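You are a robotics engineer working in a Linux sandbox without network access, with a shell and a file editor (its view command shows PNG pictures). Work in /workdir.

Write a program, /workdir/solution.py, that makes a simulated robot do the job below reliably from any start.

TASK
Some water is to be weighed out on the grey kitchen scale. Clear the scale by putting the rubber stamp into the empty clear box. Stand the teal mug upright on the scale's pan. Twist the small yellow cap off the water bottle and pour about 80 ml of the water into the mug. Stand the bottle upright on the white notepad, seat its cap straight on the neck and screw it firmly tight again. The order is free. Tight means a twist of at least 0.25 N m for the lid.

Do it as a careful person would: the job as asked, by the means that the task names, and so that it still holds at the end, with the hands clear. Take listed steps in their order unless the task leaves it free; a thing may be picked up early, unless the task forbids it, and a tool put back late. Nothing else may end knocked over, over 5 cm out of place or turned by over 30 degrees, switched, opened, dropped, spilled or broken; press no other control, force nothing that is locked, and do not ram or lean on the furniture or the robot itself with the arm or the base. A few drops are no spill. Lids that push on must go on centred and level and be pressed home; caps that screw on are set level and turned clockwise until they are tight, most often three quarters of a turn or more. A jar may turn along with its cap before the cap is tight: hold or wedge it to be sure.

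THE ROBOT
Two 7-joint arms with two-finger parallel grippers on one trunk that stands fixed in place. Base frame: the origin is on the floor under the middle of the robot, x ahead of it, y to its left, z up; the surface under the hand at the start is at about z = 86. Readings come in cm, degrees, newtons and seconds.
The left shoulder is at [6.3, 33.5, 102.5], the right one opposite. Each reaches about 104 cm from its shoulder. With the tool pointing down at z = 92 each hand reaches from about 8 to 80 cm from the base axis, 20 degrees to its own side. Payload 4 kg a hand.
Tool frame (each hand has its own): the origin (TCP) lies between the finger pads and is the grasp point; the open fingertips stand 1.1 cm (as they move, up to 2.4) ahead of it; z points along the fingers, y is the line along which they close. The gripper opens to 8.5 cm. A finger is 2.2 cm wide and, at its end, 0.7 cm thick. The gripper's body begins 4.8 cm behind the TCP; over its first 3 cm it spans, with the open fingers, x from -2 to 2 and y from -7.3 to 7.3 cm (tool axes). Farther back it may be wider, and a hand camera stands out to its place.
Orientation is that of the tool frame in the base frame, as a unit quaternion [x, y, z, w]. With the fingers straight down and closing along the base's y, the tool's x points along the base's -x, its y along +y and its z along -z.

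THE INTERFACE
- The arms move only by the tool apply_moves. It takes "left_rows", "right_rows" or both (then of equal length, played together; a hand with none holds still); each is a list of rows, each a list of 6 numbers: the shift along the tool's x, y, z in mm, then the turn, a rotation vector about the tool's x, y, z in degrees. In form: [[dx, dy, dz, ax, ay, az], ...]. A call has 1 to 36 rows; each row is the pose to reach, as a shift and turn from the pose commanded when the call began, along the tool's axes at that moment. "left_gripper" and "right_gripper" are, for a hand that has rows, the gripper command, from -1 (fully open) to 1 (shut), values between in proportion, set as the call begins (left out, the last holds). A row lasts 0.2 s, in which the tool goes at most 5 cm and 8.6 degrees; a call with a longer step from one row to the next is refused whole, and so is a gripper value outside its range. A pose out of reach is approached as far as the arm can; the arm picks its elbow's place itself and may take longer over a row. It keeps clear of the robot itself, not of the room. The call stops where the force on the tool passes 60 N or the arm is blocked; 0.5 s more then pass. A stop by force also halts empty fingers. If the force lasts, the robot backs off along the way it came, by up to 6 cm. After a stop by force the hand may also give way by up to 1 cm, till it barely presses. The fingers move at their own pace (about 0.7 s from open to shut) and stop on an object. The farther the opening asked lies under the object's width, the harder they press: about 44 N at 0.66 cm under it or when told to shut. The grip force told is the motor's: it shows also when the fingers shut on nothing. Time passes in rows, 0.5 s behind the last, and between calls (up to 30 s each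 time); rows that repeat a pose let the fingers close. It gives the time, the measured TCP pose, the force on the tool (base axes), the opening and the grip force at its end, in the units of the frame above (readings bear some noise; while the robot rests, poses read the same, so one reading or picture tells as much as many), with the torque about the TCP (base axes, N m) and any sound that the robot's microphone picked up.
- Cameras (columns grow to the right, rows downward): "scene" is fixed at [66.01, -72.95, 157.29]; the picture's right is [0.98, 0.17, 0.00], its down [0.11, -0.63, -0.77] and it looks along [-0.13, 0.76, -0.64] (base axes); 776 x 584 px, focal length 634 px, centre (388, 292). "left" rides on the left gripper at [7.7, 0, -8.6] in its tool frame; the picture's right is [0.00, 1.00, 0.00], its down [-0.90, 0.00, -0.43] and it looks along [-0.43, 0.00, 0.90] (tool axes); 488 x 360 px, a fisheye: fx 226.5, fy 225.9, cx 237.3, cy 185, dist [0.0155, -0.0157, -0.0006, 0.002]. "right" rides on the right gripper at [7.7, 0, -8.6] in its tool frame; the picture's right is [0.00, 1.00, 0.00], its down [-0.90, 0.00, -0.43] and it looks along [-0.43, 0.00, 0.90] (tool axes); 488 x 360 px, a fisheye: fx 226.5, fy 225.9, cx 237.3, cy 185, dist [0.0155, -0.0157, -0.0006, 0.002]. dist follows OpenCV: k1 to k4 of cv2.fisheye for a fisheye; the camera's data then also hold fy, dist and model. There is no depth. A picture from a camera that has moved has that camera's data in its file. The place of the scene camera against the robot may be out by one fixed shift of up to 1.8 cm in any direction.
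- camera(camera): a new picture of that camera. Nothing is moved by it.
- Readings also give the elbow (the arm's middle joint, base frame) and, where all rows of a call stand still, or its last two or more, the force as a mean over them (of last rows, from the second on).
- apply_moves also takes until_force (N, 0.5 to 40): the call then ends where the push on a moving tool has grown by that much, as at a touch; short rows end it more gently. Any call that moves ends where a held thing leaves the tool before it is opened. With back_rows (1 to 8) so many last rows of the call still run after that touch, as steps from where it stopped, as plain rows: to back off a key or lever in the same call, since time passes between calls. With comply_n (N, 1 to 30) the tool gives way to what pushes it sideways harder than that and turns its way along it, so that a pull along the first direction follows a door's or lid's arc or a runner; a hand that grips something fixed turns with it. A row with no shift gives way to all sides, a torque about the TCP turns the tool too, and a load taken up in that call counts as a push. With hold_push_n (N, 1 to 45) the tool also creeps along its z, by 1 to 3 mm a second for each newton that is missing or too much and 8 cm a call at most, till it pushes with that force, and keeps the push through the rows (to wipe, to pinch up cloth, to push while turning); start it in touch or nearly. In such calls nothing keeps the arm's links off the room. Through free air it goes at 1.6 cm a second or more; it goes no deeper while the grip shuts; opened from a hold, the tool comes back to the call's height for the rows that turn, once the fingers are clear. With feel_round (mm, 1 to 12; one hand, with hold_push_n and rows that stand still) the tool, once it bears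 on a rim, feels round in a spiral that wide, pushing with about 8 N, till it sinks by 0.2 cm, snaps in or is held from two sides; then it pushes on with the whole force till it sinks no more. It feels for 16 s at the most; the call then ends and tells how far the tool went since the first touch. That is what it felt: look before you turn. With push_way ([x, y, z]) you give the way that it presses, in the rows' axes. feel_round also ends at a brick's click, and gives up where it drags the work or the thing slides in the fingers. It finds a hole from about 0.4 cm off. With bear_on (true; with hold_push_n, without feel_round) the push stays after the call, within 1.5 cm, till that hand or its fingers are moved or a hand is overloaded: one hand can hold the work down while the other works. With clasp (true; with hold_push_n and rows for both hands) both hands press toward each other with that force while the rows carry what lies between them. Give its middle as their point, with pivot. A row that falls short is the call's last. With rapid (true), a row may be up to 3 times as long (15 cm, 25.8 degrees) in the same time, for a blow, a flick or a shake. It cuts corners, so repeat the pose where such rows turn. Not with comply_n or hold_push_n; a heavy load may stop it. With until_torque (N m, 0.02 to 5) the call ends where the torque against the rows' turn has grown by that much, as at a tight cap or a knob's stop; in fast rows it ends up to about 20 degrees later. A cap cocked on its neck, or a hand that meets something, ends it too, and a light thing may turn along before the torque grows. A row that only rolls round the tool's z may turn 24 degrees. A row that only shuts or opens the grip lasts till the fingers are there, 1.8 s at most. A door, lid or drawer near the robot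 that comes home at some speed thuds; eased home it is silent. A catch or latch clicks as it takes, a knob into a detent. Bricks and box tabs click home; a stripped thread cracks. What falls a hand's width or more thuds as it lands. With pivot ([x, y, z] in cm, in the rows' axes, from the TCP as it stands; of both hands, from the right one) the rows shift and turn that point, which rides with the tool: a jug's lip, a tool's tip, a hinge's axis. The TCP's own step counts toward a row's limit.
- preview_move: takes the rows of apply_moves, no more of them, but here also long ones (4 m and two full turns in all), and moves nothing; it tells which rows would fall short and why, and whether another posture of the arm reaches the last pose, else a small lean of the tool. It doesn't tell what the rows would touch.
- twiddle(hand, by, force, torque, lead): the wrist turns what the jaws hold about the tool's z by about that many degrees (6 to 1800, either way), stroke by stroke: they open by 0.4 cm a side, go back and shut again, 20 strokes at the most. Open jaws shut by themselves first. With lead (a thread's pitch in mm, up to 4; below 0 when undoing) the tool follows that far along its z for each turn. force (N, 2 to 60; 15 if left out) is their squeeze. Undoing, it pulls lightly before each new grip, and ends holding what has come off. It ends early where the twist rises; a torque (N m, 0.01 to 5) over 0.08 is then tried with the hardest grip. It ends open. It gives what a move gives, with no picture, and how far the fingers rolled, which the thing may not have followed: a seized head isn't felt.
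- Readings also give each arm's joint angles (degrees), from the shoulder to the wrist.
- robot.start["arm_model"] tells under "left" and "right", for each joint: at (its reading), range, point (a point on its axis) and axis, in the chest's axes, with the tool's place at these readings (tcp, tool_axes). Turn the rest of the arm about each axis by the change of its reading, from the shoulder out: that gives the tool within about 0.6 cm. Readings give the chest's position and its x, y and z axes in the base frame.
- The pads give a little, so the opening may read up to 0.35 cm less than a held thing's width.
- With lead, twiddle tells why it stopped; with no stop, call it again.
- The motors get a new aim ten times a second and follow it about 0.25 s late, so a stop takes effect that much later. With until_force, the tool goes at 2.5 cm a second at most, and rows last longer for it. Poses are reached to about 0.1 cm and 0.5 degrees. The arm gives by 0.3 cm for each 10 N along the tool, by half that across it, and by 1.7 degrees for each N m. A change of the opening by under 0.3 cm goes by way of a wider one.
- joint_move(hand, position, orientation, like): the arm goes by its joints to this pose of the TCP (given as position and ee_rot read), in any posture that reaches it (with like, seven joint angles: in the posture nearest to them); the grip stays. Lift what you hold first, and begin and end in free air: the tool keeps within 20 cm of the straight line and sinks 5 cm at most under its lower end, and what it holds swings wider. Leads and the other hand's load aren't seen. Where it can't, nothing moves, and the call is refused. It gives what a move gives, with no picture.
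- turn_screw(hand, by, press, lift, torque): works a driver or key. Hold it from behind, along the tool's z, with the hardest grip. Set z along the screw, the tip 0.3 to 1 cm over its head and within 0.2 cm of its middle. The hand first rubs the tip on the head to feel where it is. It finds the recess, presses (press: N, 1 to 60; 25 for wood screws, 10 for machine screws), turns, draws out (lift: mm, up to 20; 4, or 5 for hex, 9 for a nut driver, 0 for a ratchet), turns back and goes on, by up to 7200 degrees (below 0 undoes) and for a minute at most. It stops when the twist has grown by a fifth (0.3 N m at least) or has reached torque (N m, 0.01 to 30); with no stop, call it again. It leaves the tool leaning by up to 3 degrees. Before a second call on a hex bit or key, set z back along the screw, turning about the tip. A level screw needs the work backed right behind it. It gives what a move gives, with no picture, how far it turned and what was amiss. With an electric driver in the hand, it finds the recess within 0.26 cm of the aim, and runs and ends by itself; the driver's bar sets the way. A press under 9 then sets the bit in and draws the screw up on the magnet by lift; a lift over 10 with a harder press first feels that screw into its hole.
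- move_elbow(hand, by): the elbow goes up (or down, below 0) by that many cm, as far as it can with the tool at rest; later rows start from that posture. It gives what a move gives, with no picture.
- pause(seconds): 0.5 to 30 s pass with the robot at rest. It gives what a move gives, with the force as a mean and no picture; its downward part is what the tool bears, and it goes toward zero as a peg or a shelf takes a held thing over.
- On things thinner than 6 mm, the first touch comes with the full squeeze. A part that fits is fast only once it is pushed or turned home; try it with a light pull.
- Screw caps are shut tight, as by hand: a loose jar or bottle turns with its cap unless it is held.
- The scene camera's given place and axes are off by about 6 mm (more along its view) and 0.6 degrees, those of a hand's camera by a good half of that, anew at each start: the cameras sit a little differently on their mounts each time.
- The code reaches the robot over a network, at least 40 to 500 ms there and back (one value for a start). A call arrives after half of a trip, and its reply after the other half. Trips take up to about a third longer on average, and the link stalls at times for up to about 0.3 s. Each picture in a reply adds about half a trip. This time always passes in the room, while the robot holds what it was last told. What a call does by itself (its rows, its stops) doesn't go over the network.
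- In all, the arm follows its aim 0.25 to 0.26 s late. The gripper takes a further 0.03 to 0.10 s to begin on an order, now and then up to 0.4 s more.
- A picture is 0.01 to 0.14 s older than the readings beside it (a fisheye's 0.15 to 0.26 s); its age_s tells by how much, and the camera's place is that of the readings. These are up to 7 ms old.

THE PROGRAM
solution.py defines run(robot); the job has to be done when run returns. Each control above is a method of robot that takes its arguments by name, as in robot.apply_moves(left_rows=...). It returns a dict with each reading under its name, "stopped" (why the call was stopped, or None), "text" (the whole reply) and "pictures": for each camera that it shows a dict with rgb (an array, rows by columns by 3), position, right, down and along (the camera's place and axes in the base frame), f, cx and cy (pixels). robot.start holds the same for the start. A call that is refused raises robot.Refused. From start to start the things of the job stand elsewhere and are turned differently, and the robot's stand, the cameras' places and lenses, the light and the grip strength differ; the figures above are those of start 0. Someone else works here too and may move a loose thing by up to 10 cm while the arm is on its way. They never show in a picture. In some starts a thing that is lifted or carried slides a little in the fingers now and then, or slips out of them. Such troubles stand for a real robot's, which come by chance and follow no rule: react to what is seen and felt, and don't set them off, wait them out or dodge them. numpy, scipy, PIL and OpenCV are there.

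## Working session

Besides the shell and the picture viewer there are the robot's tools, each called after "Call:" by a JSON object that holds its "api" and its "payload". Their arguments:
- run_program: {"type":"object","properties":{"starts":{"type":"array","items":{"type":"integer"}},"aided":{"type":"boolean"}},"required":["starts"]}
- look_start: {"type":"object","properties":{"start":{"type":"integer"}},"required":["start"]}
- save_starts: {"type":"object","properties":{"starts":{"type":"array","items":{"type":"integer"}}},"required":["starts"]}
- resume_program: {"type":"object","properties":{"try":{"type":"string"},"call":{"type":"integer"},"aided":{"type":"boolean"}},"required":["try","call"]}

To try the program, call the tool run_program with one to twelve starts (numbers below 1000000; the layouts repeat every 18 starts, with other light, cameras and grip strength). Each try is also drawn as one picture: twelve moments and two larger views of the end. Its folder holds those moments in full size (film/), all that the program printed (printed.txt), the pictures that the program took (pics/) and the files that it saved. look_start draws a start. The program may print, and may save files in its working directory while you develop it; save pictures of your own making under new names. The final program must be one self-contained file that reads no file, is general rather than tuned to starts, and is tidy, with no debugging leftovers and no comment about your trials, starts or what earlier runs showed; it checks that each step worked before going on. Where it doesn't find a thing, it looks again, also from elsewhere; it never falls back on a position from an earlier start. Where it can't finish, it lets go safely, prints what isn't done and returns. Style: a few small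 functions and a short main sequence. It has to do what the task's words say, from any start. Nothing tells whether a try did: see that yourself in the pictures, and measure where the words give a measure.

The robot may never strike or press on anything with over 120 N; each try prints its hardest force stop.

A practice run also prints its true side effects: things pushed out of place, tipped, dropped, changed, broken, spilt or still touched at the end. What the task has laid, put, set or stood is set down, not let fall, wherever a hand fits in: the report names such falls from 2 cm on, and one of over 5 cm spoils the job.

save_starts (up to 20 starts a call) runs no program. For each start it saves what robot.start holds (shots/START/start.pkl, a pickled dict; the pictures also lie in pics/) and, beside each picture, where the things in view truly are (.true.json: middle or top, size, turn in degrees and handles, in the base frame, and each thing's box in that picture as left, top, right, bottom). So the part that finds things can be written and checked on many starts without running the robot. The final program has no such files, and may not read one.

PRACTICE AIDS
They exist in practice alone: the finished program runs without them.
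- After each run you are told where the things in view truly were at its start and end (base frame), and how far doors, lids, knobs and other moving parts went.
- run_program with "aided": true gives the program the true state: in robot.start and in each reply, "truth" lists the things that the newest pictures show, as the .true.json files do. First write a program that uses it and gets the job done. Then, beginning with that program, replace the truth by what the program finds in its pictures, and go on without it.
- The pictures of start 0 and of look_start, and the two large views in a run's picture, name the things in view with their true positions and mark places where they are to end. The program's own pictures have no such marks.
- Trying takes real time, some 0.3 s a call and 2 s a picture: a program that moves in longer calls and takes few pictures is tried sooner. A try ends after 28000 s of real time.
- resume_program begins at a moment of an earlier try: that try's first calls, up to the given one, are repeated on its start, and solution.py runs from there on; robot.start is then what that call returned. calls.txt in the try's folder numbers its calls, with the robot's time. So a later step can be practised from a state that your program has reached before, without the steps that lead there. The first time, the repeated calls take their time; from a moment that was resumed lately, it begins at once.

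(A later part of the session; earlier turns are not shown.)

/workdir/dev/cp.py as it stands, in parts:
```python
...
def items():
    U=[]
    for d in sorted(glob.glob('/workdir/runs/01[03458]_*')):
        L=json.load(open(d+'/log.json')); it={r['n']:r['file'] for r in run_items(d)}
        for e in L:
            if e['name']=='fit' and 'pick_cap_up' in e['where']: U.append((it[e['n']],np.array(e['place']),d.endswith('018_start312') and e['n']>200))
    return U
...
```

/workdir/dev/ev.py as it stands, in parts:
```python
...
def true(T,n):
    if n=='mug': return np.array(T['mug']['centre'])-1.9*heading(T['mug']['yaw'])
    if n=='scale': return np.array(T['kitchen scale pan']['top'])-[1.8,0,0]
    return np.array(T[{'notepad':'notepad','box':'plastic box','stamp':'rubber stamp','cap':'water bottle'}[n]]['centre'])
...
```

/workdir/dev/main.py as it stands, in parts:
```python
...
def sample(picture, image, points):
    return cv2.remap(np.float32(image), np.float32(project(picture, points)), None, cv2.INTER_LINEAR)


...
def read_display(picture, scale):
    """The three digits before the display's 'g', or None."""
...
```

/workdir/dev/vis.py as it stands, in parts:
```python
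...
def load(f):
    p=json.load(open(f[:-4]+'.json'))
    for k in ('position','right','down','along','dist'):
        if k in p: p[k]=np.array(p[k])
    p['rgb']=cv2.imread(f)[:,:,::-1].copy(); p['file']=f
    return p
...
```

Call:
{"api": "run_program", "payload": {"starts": [335,336,337,338,339,340,341,342,343,344,345,346]}}

```text
start 335: the program ran to its end; ended at 400 s after 226 calls; force stops 0; side effects: none; picture: runs/037_start335/film.png
truly, at the start (base frame, cm): rubber stamp middle [61.9, 4.9, 91.7], turned 96.0 degrees; plastic box middle [80.4, -13.9, 89.3], turned -34.0 degrees; mug middle [30.3, 30.2, 90.7], turned -147.0 degrees; kitchen scale pan top [55.8, 6.0, 87.8], turned -90.0 degrees; water bottle middle [39.9, -34.3, 96.6], turned 9.0 degrees; notepad middle [37.4, -17.2, 86.4], turned 74.0 degrees; lid middle [39.9, -34.3, 107.0], turned 9.0 degrees; kitchen scale tare button middle [45.4, 0.5, 87.9], slid to -0.0 (shut 0.0, open 0.2); kitchen scale middle [54.0, 6.0, 86.9], turned -90.0 degrees
truly, at the end (base frame, cm): rubber stamp middle [80.2, -13.3, 90.3], turned 91.0 degrees; plastic box middle [80.4, -13.9, 89.3], turned -34.0 degrees; mug middle [54.3, 8.4, 92.5], turned 122.0 degrees; kitchen scale pan top [55.8, 6.0, 87.8], turned -90.0 degrees; water bottle middle [38.2, -17.1, 97.4], turned 16.0 degrees; notepad middle [37.4, -17.2, 86.4], turned 74.0 degrees; lid middle [38.2, -17.1, 107.8], turned -169.0 degrees
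truly, parts that move: kitchen scale tare button slides from 0 (shut) to 2 (open) mm: -0 at the start, -0 to -0 on the way, -0 at the end; print key slides from 0 (shut) to 2 (open) mm: -0 at the start, -0 to -0 on the way, -0 at the end; spray trigger turns from 0 (shut) to 17 (open) degrees: -0 at the start, -0 to -0 on the way, -0 at the end; top drawer cabinet drawer slides from 0 (shut) to 395 (open) mm: 0 at the start, 0 to 0 on the way, 0 at the end
poured 80 g
cap turned by 250 degrees: the twist at the wrist rose to the torque asked for
Done.

start 336: the program ran to its end; ended at 348 s after 233 calls; force stops 0; side effects: none; picture: runs/037_start336/film.png
truly, at the start (base frame, cm): rubber stamp middle [65.4, 17.1, 91.7], turned 42.0 degrees; plastic box middle [88.7, -1.8, 89.3], turned -82.0 degrees; mug middle [56.1, 36.4, 90.7], turned 160.0 degrees; kitchen scale pan top [60.8, 11.0, 87.8], turned -90.0 degrees; water bottle middle [54.8, -28.3, 96.6], turned -52.0 degrees; notepad middle [61.2, -8.8, 86.4], turned 104.0 degrees; lid middle [54.8, -28.3, 107.0], turned -52.0 degrees; kitchen scale tare button middle [50.4, 5.5, 87.9], slid to -0.0 (shut 0.0, open 0.2); kitchen scale middle [59.0, 11.0, 86.9], turned -90.0 degrees
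truly, at the end (base frame, cm): rubber stamp middle [88.4, -1.7, 90.3], turned 35.0 degrees; plastic box middle [88.7, -1.8, 89.3], turned -82.0 degrees; mug middle [58.8, 12.1, 92.5], turned 141.0 degrees; kitchen scale pan top [60.8, 11.0, 87.8], turned -90.0 degrees; water bottle middle [62.1, -7.5, 97.4], turned -47.0 degrees; notepad middle [61.2, -8.8, 86.4], turned 104.0 degrees; lid middle [62.1, -7.5, 107.8], turned 130.0 degrees
truly, parts that move: kitchen scale tare button slides from 0 (shut) to 2 (open) mm: -0 at the start, -0 to -0 on the way, -0 at the end; print key slides from 0 (shut) to 2 (open) mm: -0 at the start, -0 to -0 on the way, -0 at the end; label printer switch turns from -10 (shut) to 10 (open) degrees: -10 at the start, -10 to -10 on the way, -10 at the end; spray trigger turns from 0 (shut) to 17 (open) degrees: -0 at the start, -0 to -0 on the way, -0 at the end
poured 79 g
cap turned by 274 degrees: the twist at the wrist rose to the torque asked for
Done.

start 337: the program ran to its end; ended at 387 s after 233 calls; force stops 0; side effects: none; picture: runs/037_start337/film.png
truly, at the start (base frame, cm): rubber stamp middle [61.9, -1.2, 91.7], turned -105.0 degrees; plastic box middle [73.6, -26.6, 89.3], turned -60.0 degrees; mug middle [43.1, 40.5, 90.7], turned -127.0 degrees; kitchen scale pan top [55.8, 1.0, 87.8], turned -90.0 degrees; water bottle middle [44.7, -34.5, 96.6], turned -154.0 degrees; notepad middle [46.9, -18.8, 86.4], turned 105.0 degrees; lid middle [44.7, -34.5, 107.0], turned -154.0 degrees; kitchen scale tare button middle [45.4, -4.5, 87.9], slid to -0.0 (shut 0.0, open 0.2); kitchen scale middle [54.0, 1.0, 86.9], turned -90.0 degrees
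truly, at the end (base frame, cm): rubber stamp middle [73.7, -26.4, 90.3], turned -116.0 degrees; plastic box middle [73.6, -26.6, 89.3], turned -60.0 degrees; mug middle [54.9, 2.8, 92.5], turned 128.0 degrees; kitchen scale pan top [55.8, 1.0, 87.8], turned -90.0 degrees; water bottle middle [48.1, -18.7, 97.4], turned -155.0 degrees; notepad middle [46.9, -18.8, 86.4], turned 105.0 degrees; lid middle [48.1, -18.7, 107.8], turned 26.0 degrees; kitchen scale tare button middle [45.4, -4.5, 87.9], slid to -0.0 (shut 0.0, open 0.2)
truly, parts that move: kitchen scale tare button slides from 0 (shut) to 2 (open) mm: -0 at the start, -0 to -0 on the way, -0 at the end; print key slides from 0 (shut) to 2 (open) mm: -0 at the start, -0 to -0 on the way, -0 at the end; spray trigger turns from 0 (shut) to 17 (open) degrees: -0 at the start, -0 to -0 on the way, -0 at the end; stapler arm turns from 0 (shut) to 9 (open) degrees: -0 at the start, -0 to -0 on the way, -0 at the end; label printer switch turns from -10 (shut) to 10 (open) degrees: -10 at the start, -10 to -10 on the way, -10 at the end
poured 82 g
cap turned by 273 degrees: the twist at the wrist rose to the torque asked for
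Done.

start 338: the program ran to its end; ended at 387 s after 234 calls; force stops 0; side effects: none; picture: runs/037_start338/film.png
truly, at the start (base frame, cm): rubber stamp middle [49.2, -1.6, 91.7], turned -60.0 degrees; plastic box middle [71.3, -21.6, 89.3], turned 18.0 degrees; mug middle [71.7, 33.6, 90.7], turned -35.0 degrees; kitchen scale pan top [55.8, 1.0, 87.8], turned -90.0 degrees; water bottle middle [44.6, -37.3, 96.6], turned 178.0 degrees; notepad middle [38.5, -20.8, 86.4], turned -74.0 degrees; lid middle [44.6, -37.3, 107.0], turned 178.0 degrees; kitchen scale tare button middle [45.4, -4.5, 87.9], slid to -0.0 (shut 0.0, open 0.2); kitchen scale middle [54.0, 1.0, 86.9], turned -90.0 degrees
truly, at the end (base frame, cm): rubber stamp middle [71.3, -20.6, 90.3], turned -60.0 degrees; plastic box middle [71.3, -21.6, 89.3], turned 18.0 degrees; mug middle [56.6, 0.0, 92.5], turned -78.0 degrees; kitchen scale pan top [55.8, 1.0, 87.8], turned -90.0 degrees; water bottle middle [38.4, -20.9, 97.4], turned 164.0 degrees; notepad middle [38.5, -20.8, 86.4], turned -74.0 degrees; lid middle [38.4, -20.9, 107.8], turned -14.0 degrees; kitchen scale tare button middle [45.4, -4.5, 87.9], slid to -0.0 (shut 0.0, open 0.2)
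truly, parts that move: kitchen scale tare button slides from 0 (shut) to 2 (open) mm: -0 at the start, -0 to -0 on the way, -0 at the end; spray trigger turns from 0 (shut) to 17 (open) degrees: -0 at the start, -0 to -0 on the way, -0 at the end; label printer switch turns from -10 (shut) to 10 (open) degrees: -10 at the start, -10 to -10 on the way, -10 at the end; print key slides from 0 (shut) to 2 (open) mm: -0 at the start, -0 to -0 on the way, -0 at the end; label printer lid turns from 0 (shut) to 105 (open) degrees: -0 at the start, -0 to -0 on the way, -0 at the end
poured 80 g
cap turned by 249 degrees: the twist at the wrist rose to the torque asked for
Done.

start 339: the program ran to its end; ended at 473 s after 248 calls; force stops 0; side effects: none; picture: runs/037_start339/film.png
truly, at the start (base frame, cm): rubber stamp middle [58.1, -0.1, 91.7], turned 149.0 degrees; plastic box middle [89.3, -6.7, 89.3], turned 156.0 degrees; mug middle [73.1, 21.8, 90.7], turned 85.0 degrees; kitchen scale pan top [60.8, 1.0, 87.8], turned -90.0 degrees; water bottle middle [76.0, -34.7, 96.6], turned 176.0 degrees; notepad middle [59.2, -27.8, 86.4], turned -176.0 degrees; kitchen scale tare button middle [50.4, -4.5, 87.9], slid to -0.0 (shut 0.0, open 0.2); kitchen scale middle [59.0, 1.0, 86.9], turned -90.0 degrees
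truly, at the end (base frame, cm): rubber stamp middle [89.6, -7.5, 90.3], turned 156.0 degrees; plastic box middle [89.3, -6.7, 89.3], turned 156.0 degrees; mug middle [62.2, 1.3, 92.5], turned 46.0 degrees; kitchen scale pan top [60.8, 1.0, 87.8], turned -90.0 degrees; water bottle middle [59.2, -27.4, 97.4], turned -147.0 degrees; notepad middle [59.2, -27.8, 86.4], turned -176.0 degrees; lid middle [59.2, -27.4, 107.8], turned 31.0 degrees; kitchen scale tare button middle [50.4, -4.5, 87.9], slid to -0.0 (shut 0.0, open 0.2)
truly, parts that move: kitchen scale tare button slides from 0 (shut) to 2 (open) mm: -0 at the start, -0 to -0 on the way, -0 at the end; print key slides from 0 (shut) to 2 (open) mm: -0 at the start, -0 to -0 on the way, -0 at the end; spray trigger turns from 0 (shut) to 17 (open) degrees: -0 at the start, -0 to -0 on the way, -0 at the end; label printer lid turns from 0 (shut) to 105 (open) degrees: -0 at the start, -0 to -0 on the way, -0 at the end; label printer switch turns from -10 (shut) to 10 (open) degrees: -10 at the start, -10 to -10 on the way, -10 at the end; top drawer cabinet drawer slides from 0 (shut) to 395 (open) mm: 0 at the start, 0 to 0 on the way, 0 at the end
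stand the mug on the scale: the mug is not where it should be
poured 81 g
cap turned by 264 degrees: the twist at the wrist rose to the torque asked for
Done.

start 340: the program ran to its end; ended at 392 s after 235 calls; force stops 0; side effects: none; picture: runs/037_start340/film.png
truly, at the start (base frame, cm): rubber stamp middle [59.6, 6.7, 91.7], turned 62.0 degrees; plastic box middle [88.5, -5.3, 89.3], turned -138.0 degrees; mug middle [38.4, 45.4, 90.7], turned -3.0 degrees; kitchen scale pan top [55.8, 6.0, 87.8], turned -90.0 degrees; water bottle middle [72.0, -18.3, 96.6], turned 77.0 degrees; notepad middle [47.3, -19.8, 86.4], turned 44.0 degrees; kitchen scale tare button middle [45.4, 0.5, 87.9], slid to -0.0 (shut 0.0, open 0.2); kitchen scale middle [54.0, 6.0, 86.9], turned -90.0 degrees; lid middle [72.0, -18.3, 107.0], turned 77.0 degrees
truly, at the end (base frame, cm): rubber stamp middle [89.1, -6.0, 90.3], turned 64.0 degrees; plastic box middle [88.5, -5.3, 89.3], turned -138.0 degrees; mug middle [56.8, 4.4, 92.5], turned -56.0 degrees; kitchen scale pan top [55.8, 6.0, 87.8], turned -90.0 degrees; water bottle middle [48.0, -19.5, 97.4], turned 106.0 degrees; notepad middle [47.3, -19.8, 86.4], turned 44.0 degrees; lid middle [48.0, -19.5, 107.8], turned -77.0 degrees
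truly, parts that move: kitchen scale tare button slides from 0 (shut) to 2 (open) mm: -0 at the start, -0 to -0 on the way, -0 at the end; print key slides from 0 (shut) to 2 (open) mm: -0 at the start, -0 to -0 on the way, -0 at the end; spray trigger turns from 0 (shut) to 17 (open) degrees: -0 at the start, -0 to -0 on the way, -0 at the end; top drawer cabinet drawer slides from 0 (shut) to 395 (open) mm: 0 at the start, 0 to 0 on the way, 0 at the end
poured 77 g
cap turned by 273 degrees: the twist at the wrist rose to the torque asked for
Done.

start 341: the program ran to its end; ended at 369 s after 231 calls; force stops 0; side effects: none; picture: runs/037_start341/film.png
truly, at the start (base frame, cm): rubber stamp middle [63.4, 10.4, 91.7], turned 147.0 degrees; plastic box middle [90.2, -2.2, 89.3], turned -59.0 degrees; mug middle [53.0, 47.4, 90.7], turned -41.0 degrees; kitchen scale pan top [60.8, 6.0, 87.8], turned -90.0 degrees; water bottle middle [73.6, -12.7, 96.6], turned -100.0 degrees; notepad middle [51.3, -29.4, 86.4], turned 1.0 degrees; kitchen scale tare button middle [50.4, 0.5, 87.9], slid to -0.0 (shut 0.0, open 0.2); lid middle [73.6, -12.7, 107.0], turned -100.0 degrees; kitchen scale middle [59.0, 6.0, 86.9], turned -90.0 degrees
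truly, at the end (base frame, cm): rubber stamp middle [91.4, -2.9, 90.3], turned 147.0 degrees; plastic box middle [90.2, -2.2, 89.3], turned -59.0 degrees; mug middle [60.9, 4.1, 92.5], turned -91.0 degrees; kitchen scale pan top [60.8, 6.0, 87.8], turned -90.0 degrees; water bottle middle [51.3, -29.1, 97.4], turned -74.0 degrees; notepad middle [51.3, -29.4, 86.4], turned 1.0 degrees; lid middle [51.3, -29.1, 107.8], turned 107.0 degrees
truly, parts that move: kitchen scale tare button slides from 0 (shut) to 2 (open) mm: -0 at the start, -0 to -0 on the way, -0 at the end; print key slides from 0 (shut) to 2 (open) mm: -0 at the start, -0 to -0 on the way, -0 at the end; label printer switch turns from -10 (shut) to 10 (open) degrees: -10 at the start, -10 to -10 on the way, -10 at the end; spray trigger turns from 0 (shut) to 17 (open) degrees: -0 at the start, -0 to -0 on the way, -0 at the end; label printer lid turns from 0 (shut) to 105 (open) degrees: -0 at the start, -0 to -0 on the way, -0 at the end; stapler arm turns from 0 (shut) to 9 (open) degrees: -0 at the start, -0 to -0 on the way, -0 at the end
poured 76 g
cap turned by 274 degrees: the twist at the wrist rose to the torque asked for
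Done.

start 342: the program ran to its end; ended at 380 s after 252 calls; force stops 0; side effects: none; picture: runs/037_start342/film.png
truly, at the start (base frame, cm): rubber stamp middle [65.9, 12.1, 91.7], turned -2.0 degrees; plastic box middle [88.3, -7.0, 89.3], turned -8.0 degrees; mug middle [62.3, 42.5, 90.7], turned 31.0 degrees; kitchen scale pan top [60.8, 11.0, 87.8], turned -90.0 degrees; water bottle middle [80.9, -31.7, 96.6], turned -53.0 degrees; notepad middle [46.2, -20.8, 86.4], turned -42.0 degrees; kitchen scale tare button middle [50.4, 5.5, 87.9], slid to -0.0 (shut 0.0, open 0.2)
truly, at the end (base frame, cm): rubber stamp middle [87.5, -6.5, 90.3], turned -8.0 degrees; plastic box middle [88.3, -7.0, 89.3], turned -8.0 degrees; mug middle [62.5, 10.7, 92.5], turned 0.0 degrees; kitchen scale pan top [60.8, 11.0, 87.8], turned -90.0 degrees; water bottle middle [46.1, -21.1, 97.4], turned -14.0 degrees; notepad middle [46.2, -20.8, 86.4], turned -42.0 degrees; lid middle [46.0, -21.1, 107.8], turned 167.0 degrees
truly, parts that move: kitchen scale tare button slides from 0 (shut) to 2 (open) mm: -0 at the start, -0 to -0 on the way, -0 at the end; print key slides from 0 (shut) to 2 (open) mm: -0 at the start, -0 to -0 on the way, -0 at the end; label printer switch turns from -10 (shut) to 10 (open) degrees: -10 at the start, -10 to -10 on the way, -10 at the end; spray trigger turns from 0 (shut) to 17 (open) degrees: -0 at the start, -0 to -0 on the way, -0 at the end; label printer lid turns from 0 (shut) to 105 (open) degrees: -0 at the start, -0 to -0 on the way, -0 at the end
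fetch the bottle: joint_move was refused: it found no way there; nothing moved
poured 85 g
cap turned by 274 degrees: the twist at the wrist rose to the torque asked for
Done.

start 343: the program ran to its end; ended at 339 s after 226 calls; force stops 0; side effects: none; picture: runs/037_start343/film.png
truly, at the start (base frame, cm): rubber stamp middle [62.3, 2.9, 91.7], turned -13.0 degrees; plastic box middle [75.1, -14.7, 89.3], turned -101.0 degrees; mug middle [50.0, 22.9, 90.7], turned 63.0 degrees; kitchen scale pan top [60.8, 6.0, 87.8], turned -90.0 degrees; water bottle middle [39.6, -34.1, 96.6], turned 167.0 degrees; notepad middle [50.1, -15.9, 86.4], turned 170.0 degrees; lid middle [39.6, -34.1, 107.0], turned 167.0 degrees; kitchen scale tare button middle [50.4, 0.5, 87.9], slid to -0.0 (shut 0.0, open 0.2); kitchen scale middle [59.0, 6.0, 86.9], turned -90.0 degrees
truly, at the end (base frame, cm): rubber stamp middle [75.5, -15.0, 90.3], turned -20.0 degrees; plastic box middle [75.1, -14.7, 89.3], turned -101.0 degrees; mug middle [62.5, 7.2, 92.5], turned 51.0 degrees; kitchen scale pan top [60.8, 6.0, 87.8], turned -90.0 degrees; water bottle middle [50.3, -15.4, 97.4], turned 164.0 degrees; notepad middle [50.1, -15.9, 86.4], turned 170.0 degrees; lid middle [50.3, -15.4, 107.8], turned -14.0 degrees
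truly, parts that move: kitchen scale tare button slides from 0 (shut) to 2 (open) mm: -0 at the start, -0 to -0 on the way, -0 at the end; spray trigger turns from 0 (shut) to 17 (open) degrees: -0 at the start, -0 to -0 on the way, -0 at the end; top drawer cabinet drawer slides from 0 (shut) to 395 (open) mm: 0 at the start, 0 to 0 on the way, 0 at the end
poured 83 g
cap turned by 264 degrees: the twist at the wrist rose to the torque asked for
Done.

start 344: the program ran to its end; ended at 440 s after 236 calls; force stops 0; side effects: none; picture: runs/037_start344/film.png
truly, at the start (base frame, cm): rubber stamp middle [64.9, 1.3, 91.7], turned -158.0 degrees; plastic box middle [93.5, -2.7, 89.3], turned -128.0 degrees; mug middle [44.5, 42.7, 90.7], turned 83.0 degrees; kitchen scale pan top [60.8, 6.0, 87.8], turned -90.0 degrees; water bottle middle [48.6, -34.1, 96.6], turned 157.0 degrees; notepad middle [68.2, -19.5, 86.4], turned -138.0 degrees; lid middle [48.6, -34.1, 107.0], turned 157.0 degrees; kitchen scale tare button middle [50.4, 0.5, 87.9], slid to -0.0 (shut 0.0, open 0.2); kitchen scale middle [59.0, 6.0, 86.9], turned -90.0 degrees
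truly, at the end (base frame, cm): rubber stamp middle [93.7, -3.7, 90.3], turned -152.0 degrees; plastic box middle [93.5, -2.7, 89.3], turned -128.0 degrees; mug middle [61.4, 6.2, 92.5], turned 46.0 degrees; kitchen scale pan top [60.8, 6.0, 87.8], turned -90.0 degrees; water bottle middle [67.8, -19.9, 97.4], turned 140.0 degrees; notepad middle [68.2, -19.5, 86.4], turned -138.0 degrees; lid middle [67.8, -19.9, 107.8], turned -42.0 degrees
truly, parts that move: kitchen scale tare button slides from 0 (shut) to 2 (open) mm: -0 at the start, -0 to -0 on the way, -0 at the end; spray trigger turns from 0 (shut) to 17 (open) degrees: -0 at the start, -0 to -0 on the way, -0 at the end; print key slides from 0 (shut) to 2 (open) mm: -0 at the start, -0 to -0 on the way, -0 at the end; label printer lid turns from 0 (shut) to 105 (open) degrees: -0 at the start, -0 to -0 on the way, -0 at the end; label printer switch turns from -10 (shut) to 10 (open) degrees: -10 at the start, -10 to -10 on the way, -10 at the end
poured 80 g
cap turned by 264 degrees: the twist at the wrist rose to the torque asked for
Done.

start 345: the program ran to its end; ended at 347 s after 230 calls; force stops 0; side effects: none; picture: runs/037_start345/film.png
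truly, at the start (base frame, cm): rubber stamp middle [67.8, 3.4, 91.7], turned 122.0 degrees; plastic box middle [94.4, 0.9, 89.3], turned -70.0 degrees; mug middle [48.7, 45.4, 90.7], turned -116.0 degrees; kitchen scale pan top [60.8, 6.0, 87.8], turned -90.0 degrees; water bottle middle [54.5, -38.8, 96.6], turned -128.0 degrees; notepad middle [67.8, -17.6, 86.4], turned 85.0 degrees; lid middle [54.5, -38.8, 107.0], turned -128.0 degrees; kitchen scale tare button middle [50.4, 0.5, 87.9], slid to -0.0 (shut 0.0, open 0.2); kitchen scale middle [59.0, 6.0, 86.9], turned -90.0 degrees
truly, at the end (base frame, cm): rubber stamp middle [93.5, 1.2, 90.3], turned 128.0 degrees; plastic box middle [94.4, 0.9, 89.3], turned -70.0 degrees; mug middle [59.7, 7.7, 92.5], turned 134.0 degrees; kitchen scale pan top [60.8, 6.0, 87.8], turned -90.0 degrees; water bottle middle [68.3, -16.4, 97.4], turned -136.0 degrees; notepad middle [67.8, -17.6, 86.4], turned 85.0 degrees; lid middle [68.3, -16.4, 107.8], turned 48.0 degrees
truly, parts that move: kitchen scale tare button slides from 0 (shut) to 2 (open) mm: -0 at the start, -0 to -0 on the way, -0 at the end; print key slides from 0 (shut) to 2 (open) mm: -0 at the start, -0 to -0 on the way, -0 at the end; spray trigger turns from 0 (shut) to 17 (open) degrees: -0 at the start, -0 to -0 on the way, -0 at the end; label printer switch turns from -10 (shut) to 10 (open) degrees: -10 at the start, -10 to -10 on the way, -10 at the end; label printer lid turns from 0 (shut) to 105 (open) degrees: -0 at the start, -0 to -0 on the way, -0 at the end; stapler arm turns from 0 (shut) to 9 (open) degrees: -0 at the start, -0 to -0 on the way, -0 at the end
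poured 76 g
cap turned by 273 degrees: the twist at the wrist rose to the torque asked for
Done.

start 346: the program ran to its end; ended at 414 s after 234 calls; force stops 0; side effects: none; picture: runs/037_start346/film.png
truly, at the start (base frame, cm): rubber stamp middle [54.5, 3.7, 91.7], turned 135.0 degrees; plastic box middle [86.7, -6.5, 89.3], turned -137.0 degrees; mug middle [54.9, 16.4, 90.7], turned -161.0 degrees; kitchen scale pan top [60.8, 1.0, 87.8], turned -90.0 degrees; water bottle middle [77.1, -32.4, 96.6], turned -175.0 degrees; notepad middle [45.3, -36.6, 86.4], turned 144.0 degrees; kitchen scale tare button middle [50.4, -4.5, 87.9], slid to -0.0 (shut 0.0, open 0.2); kitchen scale middle [59.0, 1.0, 86.9], turned -90.0 degrees; lid middle [77.1, -32.4, 107.0], turned -175.0 degrees
truly, at the end (base frame, cm): rubber stamp middle [87.0, -6.5, 90.3], turned 140.0 degrees; plastic box middle [86.7, -6.5, 89.3], turned -137.0 degrees; mug middle [60.0, 2.1, 92.5], turned 139.0 degrees; kitchen scale pan top [60.8, 1.0, 87.8], turned -90.0 degrees; water bottle middle [46.4, -36.7, 97.4], turned -135.0 degrees; notepad middle [45.3, -36.6, 86.4], turned 144.0 degrees; lid middle [46.4, -36.7, 107.8], turned 43.0 degrees
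truly, parts that move: kitchen scale tare button slides from 0 (shut) to 2 (open) mm: -0 at the start, -0 to -0 on the way, -0 at the end; print key slides from 0 (shut) to 2 (open) mm: -0 at the start, -0 to -0 on the way, -0 at the end; spray trigger turns from 0 (shut) to 17 (open) degrees: -0 at the start, -0 to -0 on the way, -0 at the end; label printer switch turns from -10 (shut) to 10 (open) degrees: -10 at the start, -10 to -10 on the way, -10 at the end; label printer lid turns from 0 (shut) to 105 (open) degrees: -0 at the start, -0 to -0 on the way, -0 at the end; top drawer cabinet drawer slides from 0 (shut) to 395 (open) mm: 0 at the start, 0 to 0 on the way, 0 at the end
poured 82 g
cap turned by 264 degrees: the twist at the wrist rose to the torque asked for
Done.
```

View /workdir/runs/037_start335/film.png

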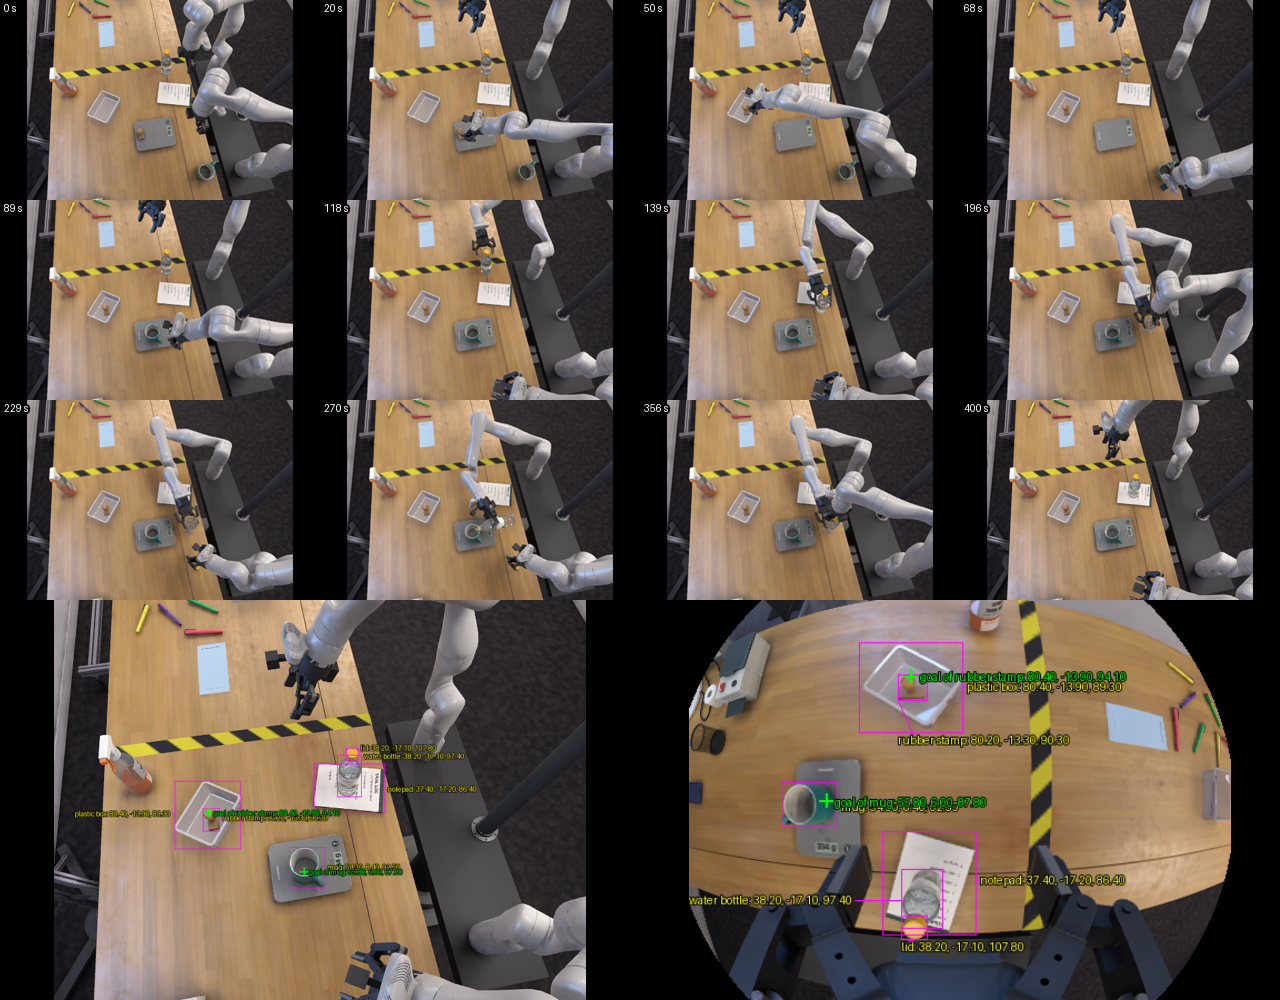

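```bash
cd /workdir; ls runs/037_start341 runs/037_start341/film; ls runs/037_start341/pics | grep png | tr '\n' ' '; echo; sed -n 1,12p runs/037_start341/calls.txt; grep -n -i -E "twiddle" runs/037_start341/calls.txt | cut -c1-220
```

```text
runs/037_start341:
calls.txt
film
film.png
pics
printed.txt
solution.py

runs/037_start341/film:
00_0s.png
01_20s.png
02_42s.png
03_64s.png
04_82s.png
05_104s.png
06_126s.png
07_152s.png
08_201s.png
09_256s.png
10_326s.png
11_369s.png
000_left.png 000_right.png 000_scene.png 005_left.png 008_left.png 011_left.png 013_left.png 023_right.png 028_left.png 033_left.png 034_left.png 036_left.png 040_left.png 041_left.png 043_left.png 046_left.png 057_right.png 065_left.png 066_left.png 068_left.png 073_right.png 077_right.png 079_right.png 081_right.png 083_right.png 088_right.png 111_right.png 119_left.png 122_left.png 135_right.png 137_left.png 138_left.png 140_left.png 141_left.png 145_left.png 149_right.png 155_left.png 157_left.png 159_left.png 161_left.png 163_left.png 165_left.png 167_left.png 169_left.png 172_left.png 174_left.png 176_left.png 178_left.png 180_left.png 182_left.png 184_left.png 187_left.png 189_left.png 191_left.png 193_left.png 195_left.png 197_left.png 199_left.png 202_left.png 206_right.png 214_left.png 217_left.png 219_left.png 224_right.png 239_right.png 257_left.png 265_right.png 
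1 5.6 s joint_move
2 14.5 s joint_move
3 14.7 s camera
4 16.8 s apply_moves
5 19.0 s apply_moves
6 19.1 s camera
7 20.3 s apply_moves
8 20.4 s camera
9 21.4 s apply_moves
10 21.5 s camera
11 24.3 s apply_moves
12 25.7 s apply_moves
103:103 180.4 s twiddle
199:199 326.0 s twiddle
```

```bash
cd /workdir && python3 - <<'E'
import glob,os,json,cv2,numpy as np,sys
sys.path.insert(0,'dev')
import main as M
scales={335:(54,6),336:(59,11),337:(54,1),338:(54,1),339:(59,1),340:(54,6),341:(59,6),342:(59,11),343:(59,6),344:(59,6),345:(59,6),346:(59,1)}
tiles=[];ends=[];necks=[]
for s,(x,y) in scales.items():
    d=f'runs/037_start{s}'
    pics=sorted(p for p in glob.glob(d+'/pics/*.png') if not os.path.basename(p).startswith('000'))
    disp=[]
    for p in pics:
        if 'left' not in p: continue
        j=json.load(open(p[:-4]+'.json'))
        pos=np.array(j['position']); al=np.array(j['along'])
        tgt=np.array([x-8.6,y+0.5,87.8]); v=tgt-pos
        if np.linalg.norm(v)<30 and al[1]<-0.05 and abs(pos[0]-(x-16))<4 and abs(pos[1]-(y+14))<4: disp.append((p,j))
    row=[]
    for p,j in (disp[0],disp[-1]):
        pic={k:(np.array(v) if isinstance(v,list) else v) for k,v in j.items()}
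        im=cv2.imread(p)
        r,c=np.mgrid[-40:40,-80:80]*0.05
        pts=np.dstack([x-8.6-r,y+0.5-c,0*r+87.8])
        row.append(np.uint8(M.sample(pic,im,pts)))
    t=np.hstack(row); cv2.putText(t,str(s),(2,12),0,0.45,(0,0,255),1); tiles.append(cv2.copyMakeBorder(t,2,2,4,4,0))
    e=cv2.imread(sorted(glob.glob(d+'/film/*.png'))[-1]); e=cv2.resize(e,(400,300),interpolation=cv2.INTER_AREA); cv2.putText(e,str(s),(4,18),0,0.6,(0,255,255),2); ends.append(e)
    rs=[p for p in pics if 'right' in p]
    low=[p for p in rs if json.load(open(p[:-4]+'.json'))['position'][2]<112]
    n=cv2.imread(low[-1])[10:170,130:350].copy(); cv2.putText(n,str(s),(4,18),0,0.6,(0,255,255),2); necks.append(n)
cv2.imwrite('pics/disp037.png',np.vstack([np.hstack(tiles[i:i+3]) for i in range(0,12,3)]))
cv2.imwrite('pics/ends037.png',np.vstack([np.hstack(ends[i:i+4]) for i in range(0,12,4)]))
cv2.imwrite('pics/necks037.png',np.vstack([np.hstack(necks[i:i+4]) for i in range(0,12,4)]))
E
```

```text
(no output)
```

View /workdir/pics/disp037.png

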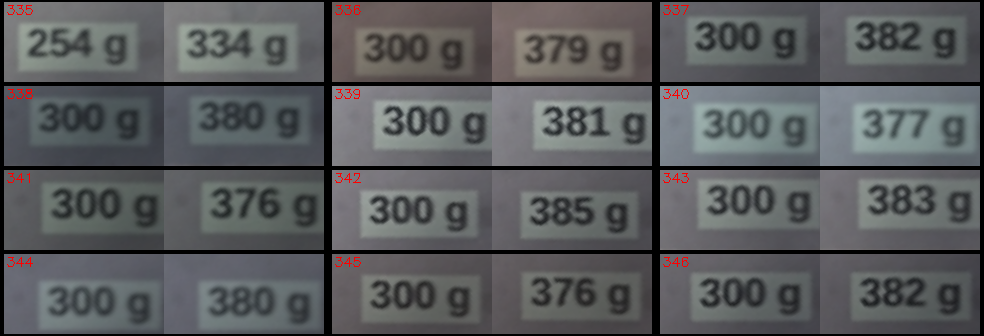

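View /workdir/pics/ends037.png

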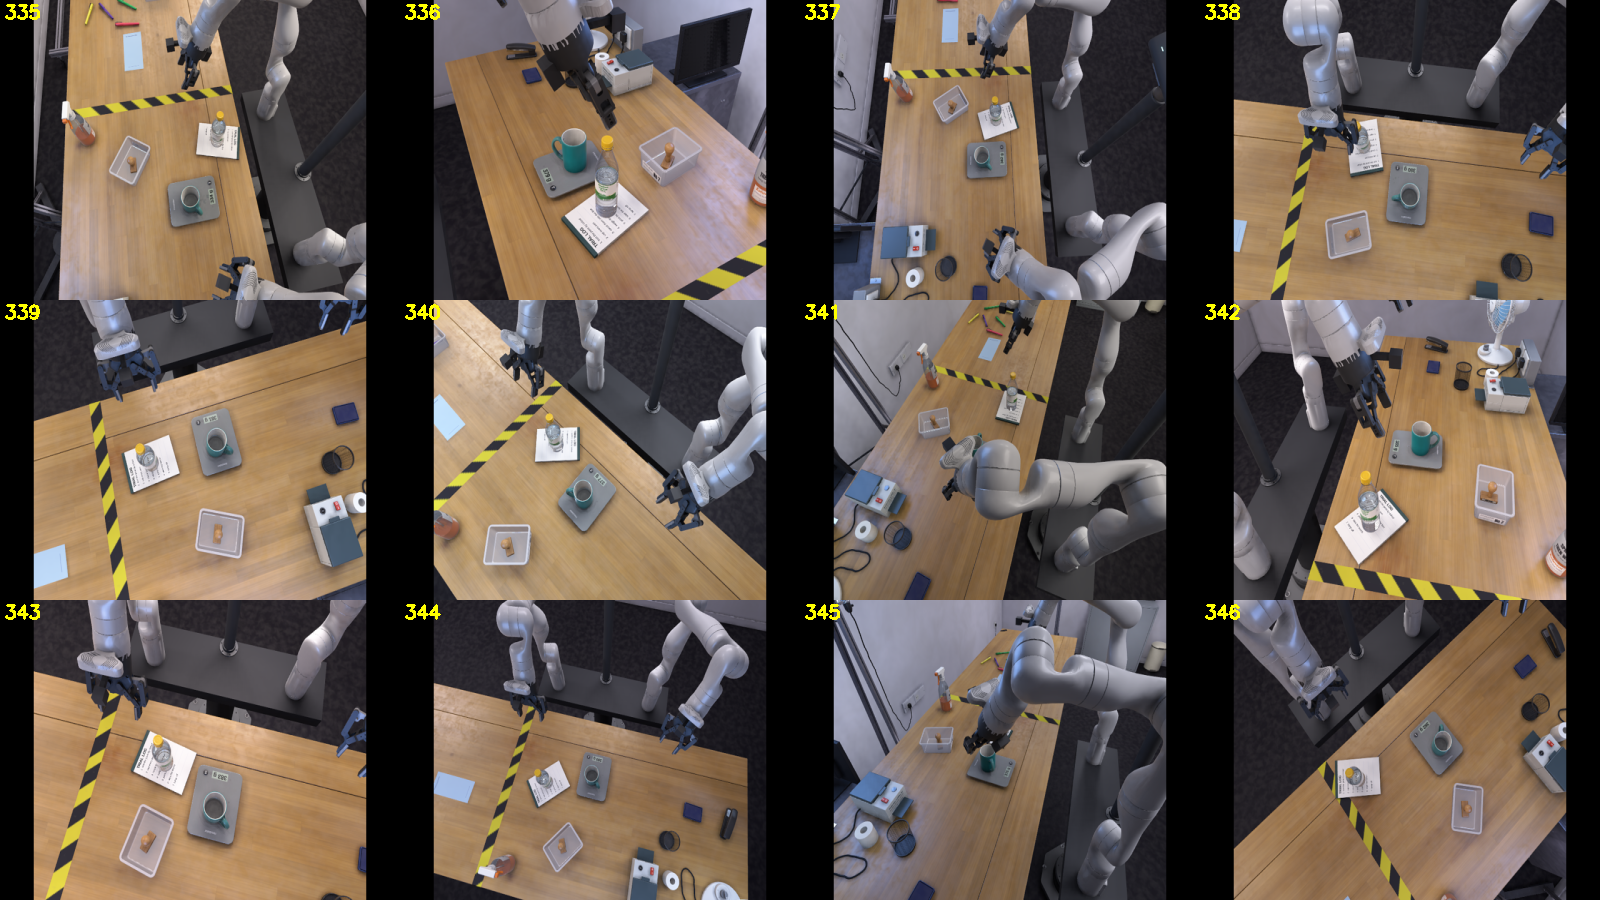

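View /workdir/pics/necks037.png

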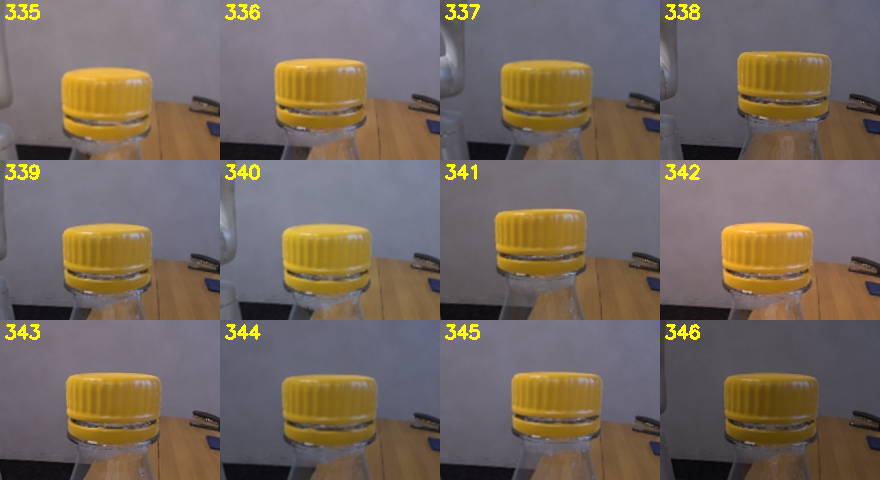

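```bash
cd /workdir && python3 - <<'E'
import glob,os,json,cv2,numpy as np,sys,re
sys.path.insert(0,'dev')
import main as M
f=glob.glob('shots/*/pics/*scene*.true.json')+glob.glob('shots/*/*.true.json')
j=json.load(open(f[0]))
items=j if isinstance(j,list) else j.get('things',j)
for t in items:
    if 'scale' in str(t) or 'mug' in str(t): print(t)
from types import SimpleNamespace
sc={335:(54,6),336:(59,11),337:(54,1),338:(54,1),339:(59,1),340:(54,6),341:(59,6),342:(59,11),343:(59,6),344:(59,6),345:(59,6),346:(59,1)}
for d in sorted(glob.glob('runs/01[3458]_*')+glob.glob('runs/03[67]_*')):
    s=int(d.split('start')[1])
    pics=sorted(p for p in glob.glob(d+'/pics/*left.png') if not os.path.basename(p).startswith('000'))
    js=[json.load(open(p[:-4]+'.json')) for p in pics]
    P=np.array([j['position'] for j in js])
    if not len(P): continue
    n=[(np.linalg.norm(P-p,axis=1)<0.3).sum() for p in P]
    k=int(np.argmax(n))
    if n[k]<6: continue
    idx=np.where(np.linalg.norm(P-P[k],axis=1)<0.3)[0]
    out=[]
    for i in idx[0],idx[-1]:
        pic={a:(np.array(v) if isinstance(v,list) else v) for a,v in js[i].items()}
        pic['rgb']=cv2.imread(pics[i])[...,::-1]
        g=None
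        for x in 54,59:
            for y in 1,6,11,-4,16:
                if g is None: g=M.read_display(pic,SimpleNamespace(place=np.array([x,y,86.]),yaw=0))
        out.append(g)
    print(f"{s}(L{s%18}):{out[0]}->{out[1]}",end='  ')
E
```

```text
{'name': 'mug', 'centre': [48.7, 45.4, 90.7], 'size': [11.6, 7.8, 9.5], 'yaw': -116.0, 'tilt': 0, 'foot_top_z': [86.0, 95.5], 'handles': [[46.4, 40.5, 91.5]], 'box': [427, 481, 488, 579]}
{'name': 'kitchen scale pan', 'top': [60.8, 6.0, 87.8], 'size': [14.6, 14.0], 'yaw': -90.0}
{'name': 'kitchen scale tare button', 'centre': [50.4, 0.5, 87.9], 'handles': [[50.4, 0.5, 88.1]], 'moves': 'slides', 'axis': [0.0, 0.0, -1.0], 'now': -0.0, 'shut_open': [0.0, 0.2], 'box': [375, 335, 384, 342]}
{'name': 'kitchen scale', 'centre': [59.0, 6.0, 86.9], 'size': [17.0, 22.0, 1.8], 'yaw': -90.0, 'tilt': 0, 'foot_top_z': [86.0, 87.8], 'box': [282, 330, 405, 404]}
112(L4):300->381  113(L5):300->377  118(L10):None->None  119(L11):300->376  121(L13):300->381  123(L15):300->381  124(L16):300->379  126(L0):300->377  132(L6):None->None  133(L7):300->380  135(L9):300->381  140(L14):300->380  119(L11):300->377  121(L13):300->380  127(L1):300->378  128(L2):300->380  129(L3):300->382  133(L7):300->374  134(L8):300->382  138(L12):300->376  141(L15):300->380  142(L16):300->381  143(L17):300->376  148(L4):300->380  300(L12):300->381  301(L13):300->377  302(L14):300->377  303(L15):300->379  304(L16):300->382  305(L17):300->379  306(L0):300->381  307(L1):300->381  308(L2):300->378  309(L3):300->383  310(L4):300->376  311(L5):None->None  311(L5):300->381  312(L6):None->None  313(L7):300->379  314(L8):300->378  315(L9):300->379  316(L10):None->None  317(L11):300->375  318(L12):300->376  319(L13):300->378  320(L14):None->None  321(L15):300->380  322(L16):300->382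  323(L17):300->381  324(L0):300->383  325(L1):300->378  326(L2):300->382  327(L3):300->381  328(L4):300->381  329(L5):300->381  330(L6):None->None  331(L7):300->379  332(L8):300->382  333(L9):300->378  334(L10):None->None  335(L11):254->334  336(L12):300->379  337(L13):300->382  338(L14):300->380  339(L15):300->381  340(L16):300->377  341(L17):300->376  342(L0):300->385  343(L1):300->383  344(L2):300->380  345(L3):300->376  346(L4):300->382  
```

```bash
cd /workdir && python3 - <<'E'
import glob,os,json,cv2,numpy as np,sys
sys.path.insert(0,'dev')
import main as M
x,y=54,6
tiles=[]
for p in sorted(glob.glob('runs/037_start335/pics/*.png')):
    if 'scene' in p: continue
    j=json.load(open(p[:-4]+'.json'))
    pic={k:(np.array(v) if isinstance(v,list) else v) for k,v in j.items()}
    v=np.array([x,y,87.8])-pic['position']
    if v@pic['along']/np.linalg.norm(v)<0.6 or pic['position'][2]<105: continue
    if 'right' in p and pic['position'][2]<120: continue
    r,c=np.mgrid[-100:100,-80:80]*0.135
    pts=np.dstack([x-r,y-c,0*r+87.8])
    t=np.uint8(M.sample(pic,cv2.imread(p),pts)); cv2.putText(t,os.path.basename(p)[:5],(2,12),0,0.45,(0,0,255),1); tiles.append(t)
print(len(tiles))
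while len(tiles)%10: tiles.append(0*tiles[0])
cv2.imwrite('pics/d335.png',np.vstack([np.hstack(tiles[i:i+10]) for i in range(0,len(tiles),10)]))
E
```

```text
49
```

View /workdir/pics/d335.png

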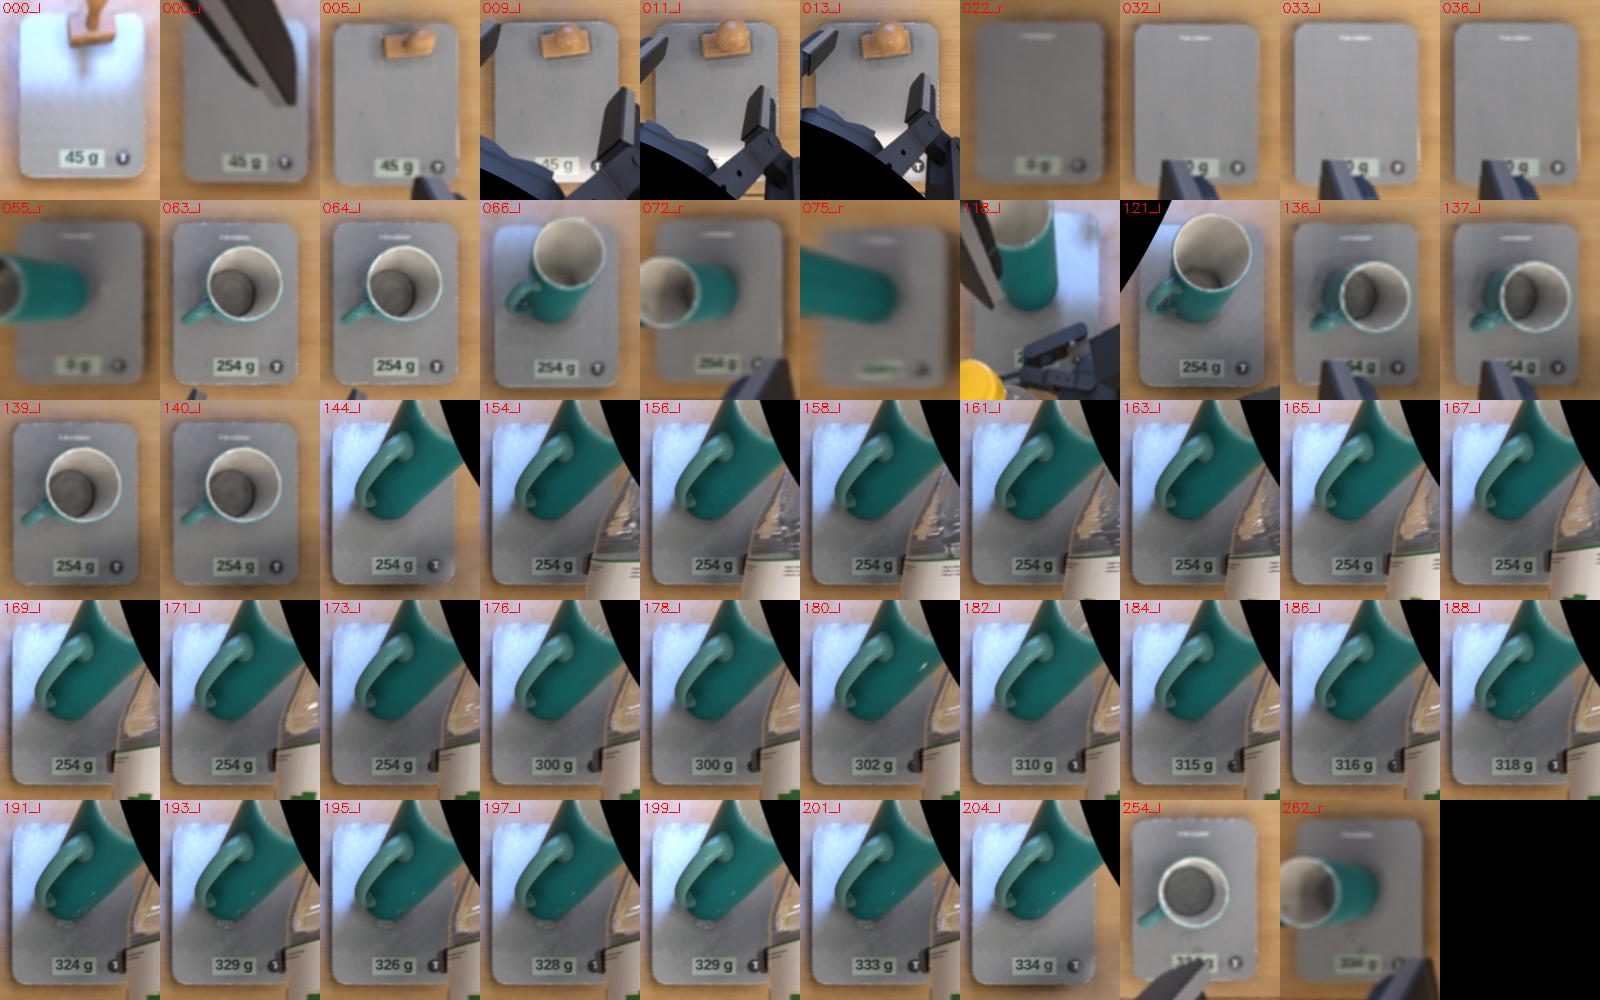

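```bash
cd /workdir && python3 - <<'E'
import cv2,numpy as np
ims=[]
for n in 144,171,173,176,180,191:
    im=cv2.imread(f'runs/037_start335/pics/{n:03d}_left.png'); cv2.putText(im,str(n),(4,18),0,0.6,(0,255,255),2); ims.append(im)
cv2.imwrite('pics/d335b.png',np.vstack([np.hstack(ims[:3]),np.hstack(ims[3:])]))
E
sed -n '40,60p;118,180p' runs/037_start335/calls.txt | awk '{printf "%s:%s:%s  ", $1,$2,substr($4,1,3)}'
```

```text
40:73.2:app  41:75.3:app  42:77.3:app  43:79.3:app  44:79.5:cam  45:82.4:app  46:83.6:app  47:85.2:app  48:87.2:app  49:89.1:app  50:89.4:cam  51:90.0:cam  52:93.0:joi  53:93.3:cam  54:98.6:joi  55:99.6:app  56:104.0:joi  57:104.3:cam  58:111.9:joi  59:112.2:cam  60:114.5:app  118:221.4:cam  119:222.9:app  120:224.2:app  121:225.2:app  122:225.5:cam  123:226.7:app  124:228.6:app  125:229.8:app  126:235.8:app  127:236.1:cam  128:237.8:app  129:238.1:cam  130:239.8:app  131:240.1:cam  132:241.8:app  133:242.1:cam  134:243.8:app  135:244.1:cam  136:245.8:app  137:246.1:cam  138:247.8:app  139:248.2:cam  140:249.9:app  141:250.1:cam  142:252.0:app  143:252.3:cam  144:254.0:app  145:254.3:cam  146:256.0:app  147:256.3:cam  148:258.0:app  149:258.3:cam  150:260.0:app  151:260.3:cam  152:262.1:app  153:262.4:cam  154:264.2:app  155:264.5:cam  156:266.2:app  157:266.5:cam  158:268.2:app  159:268.5:cam  160:270.3:app  161:270.6:cam  162:272.3:app  163:272.6:cam  164:274.3:app  165:274.6:cam  166:276.3:app  167:276.6:cam  168:278.3:app  169:278.5:cam  170:280.2:app  171:280.5:cam  172:286.0:app  173:286.3:cam  174:289.2:app  175:290.7:app  176:291.6:app  177:291.9:cam  178:293.1:app  179:295.0:app  180:296.6:app  
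```

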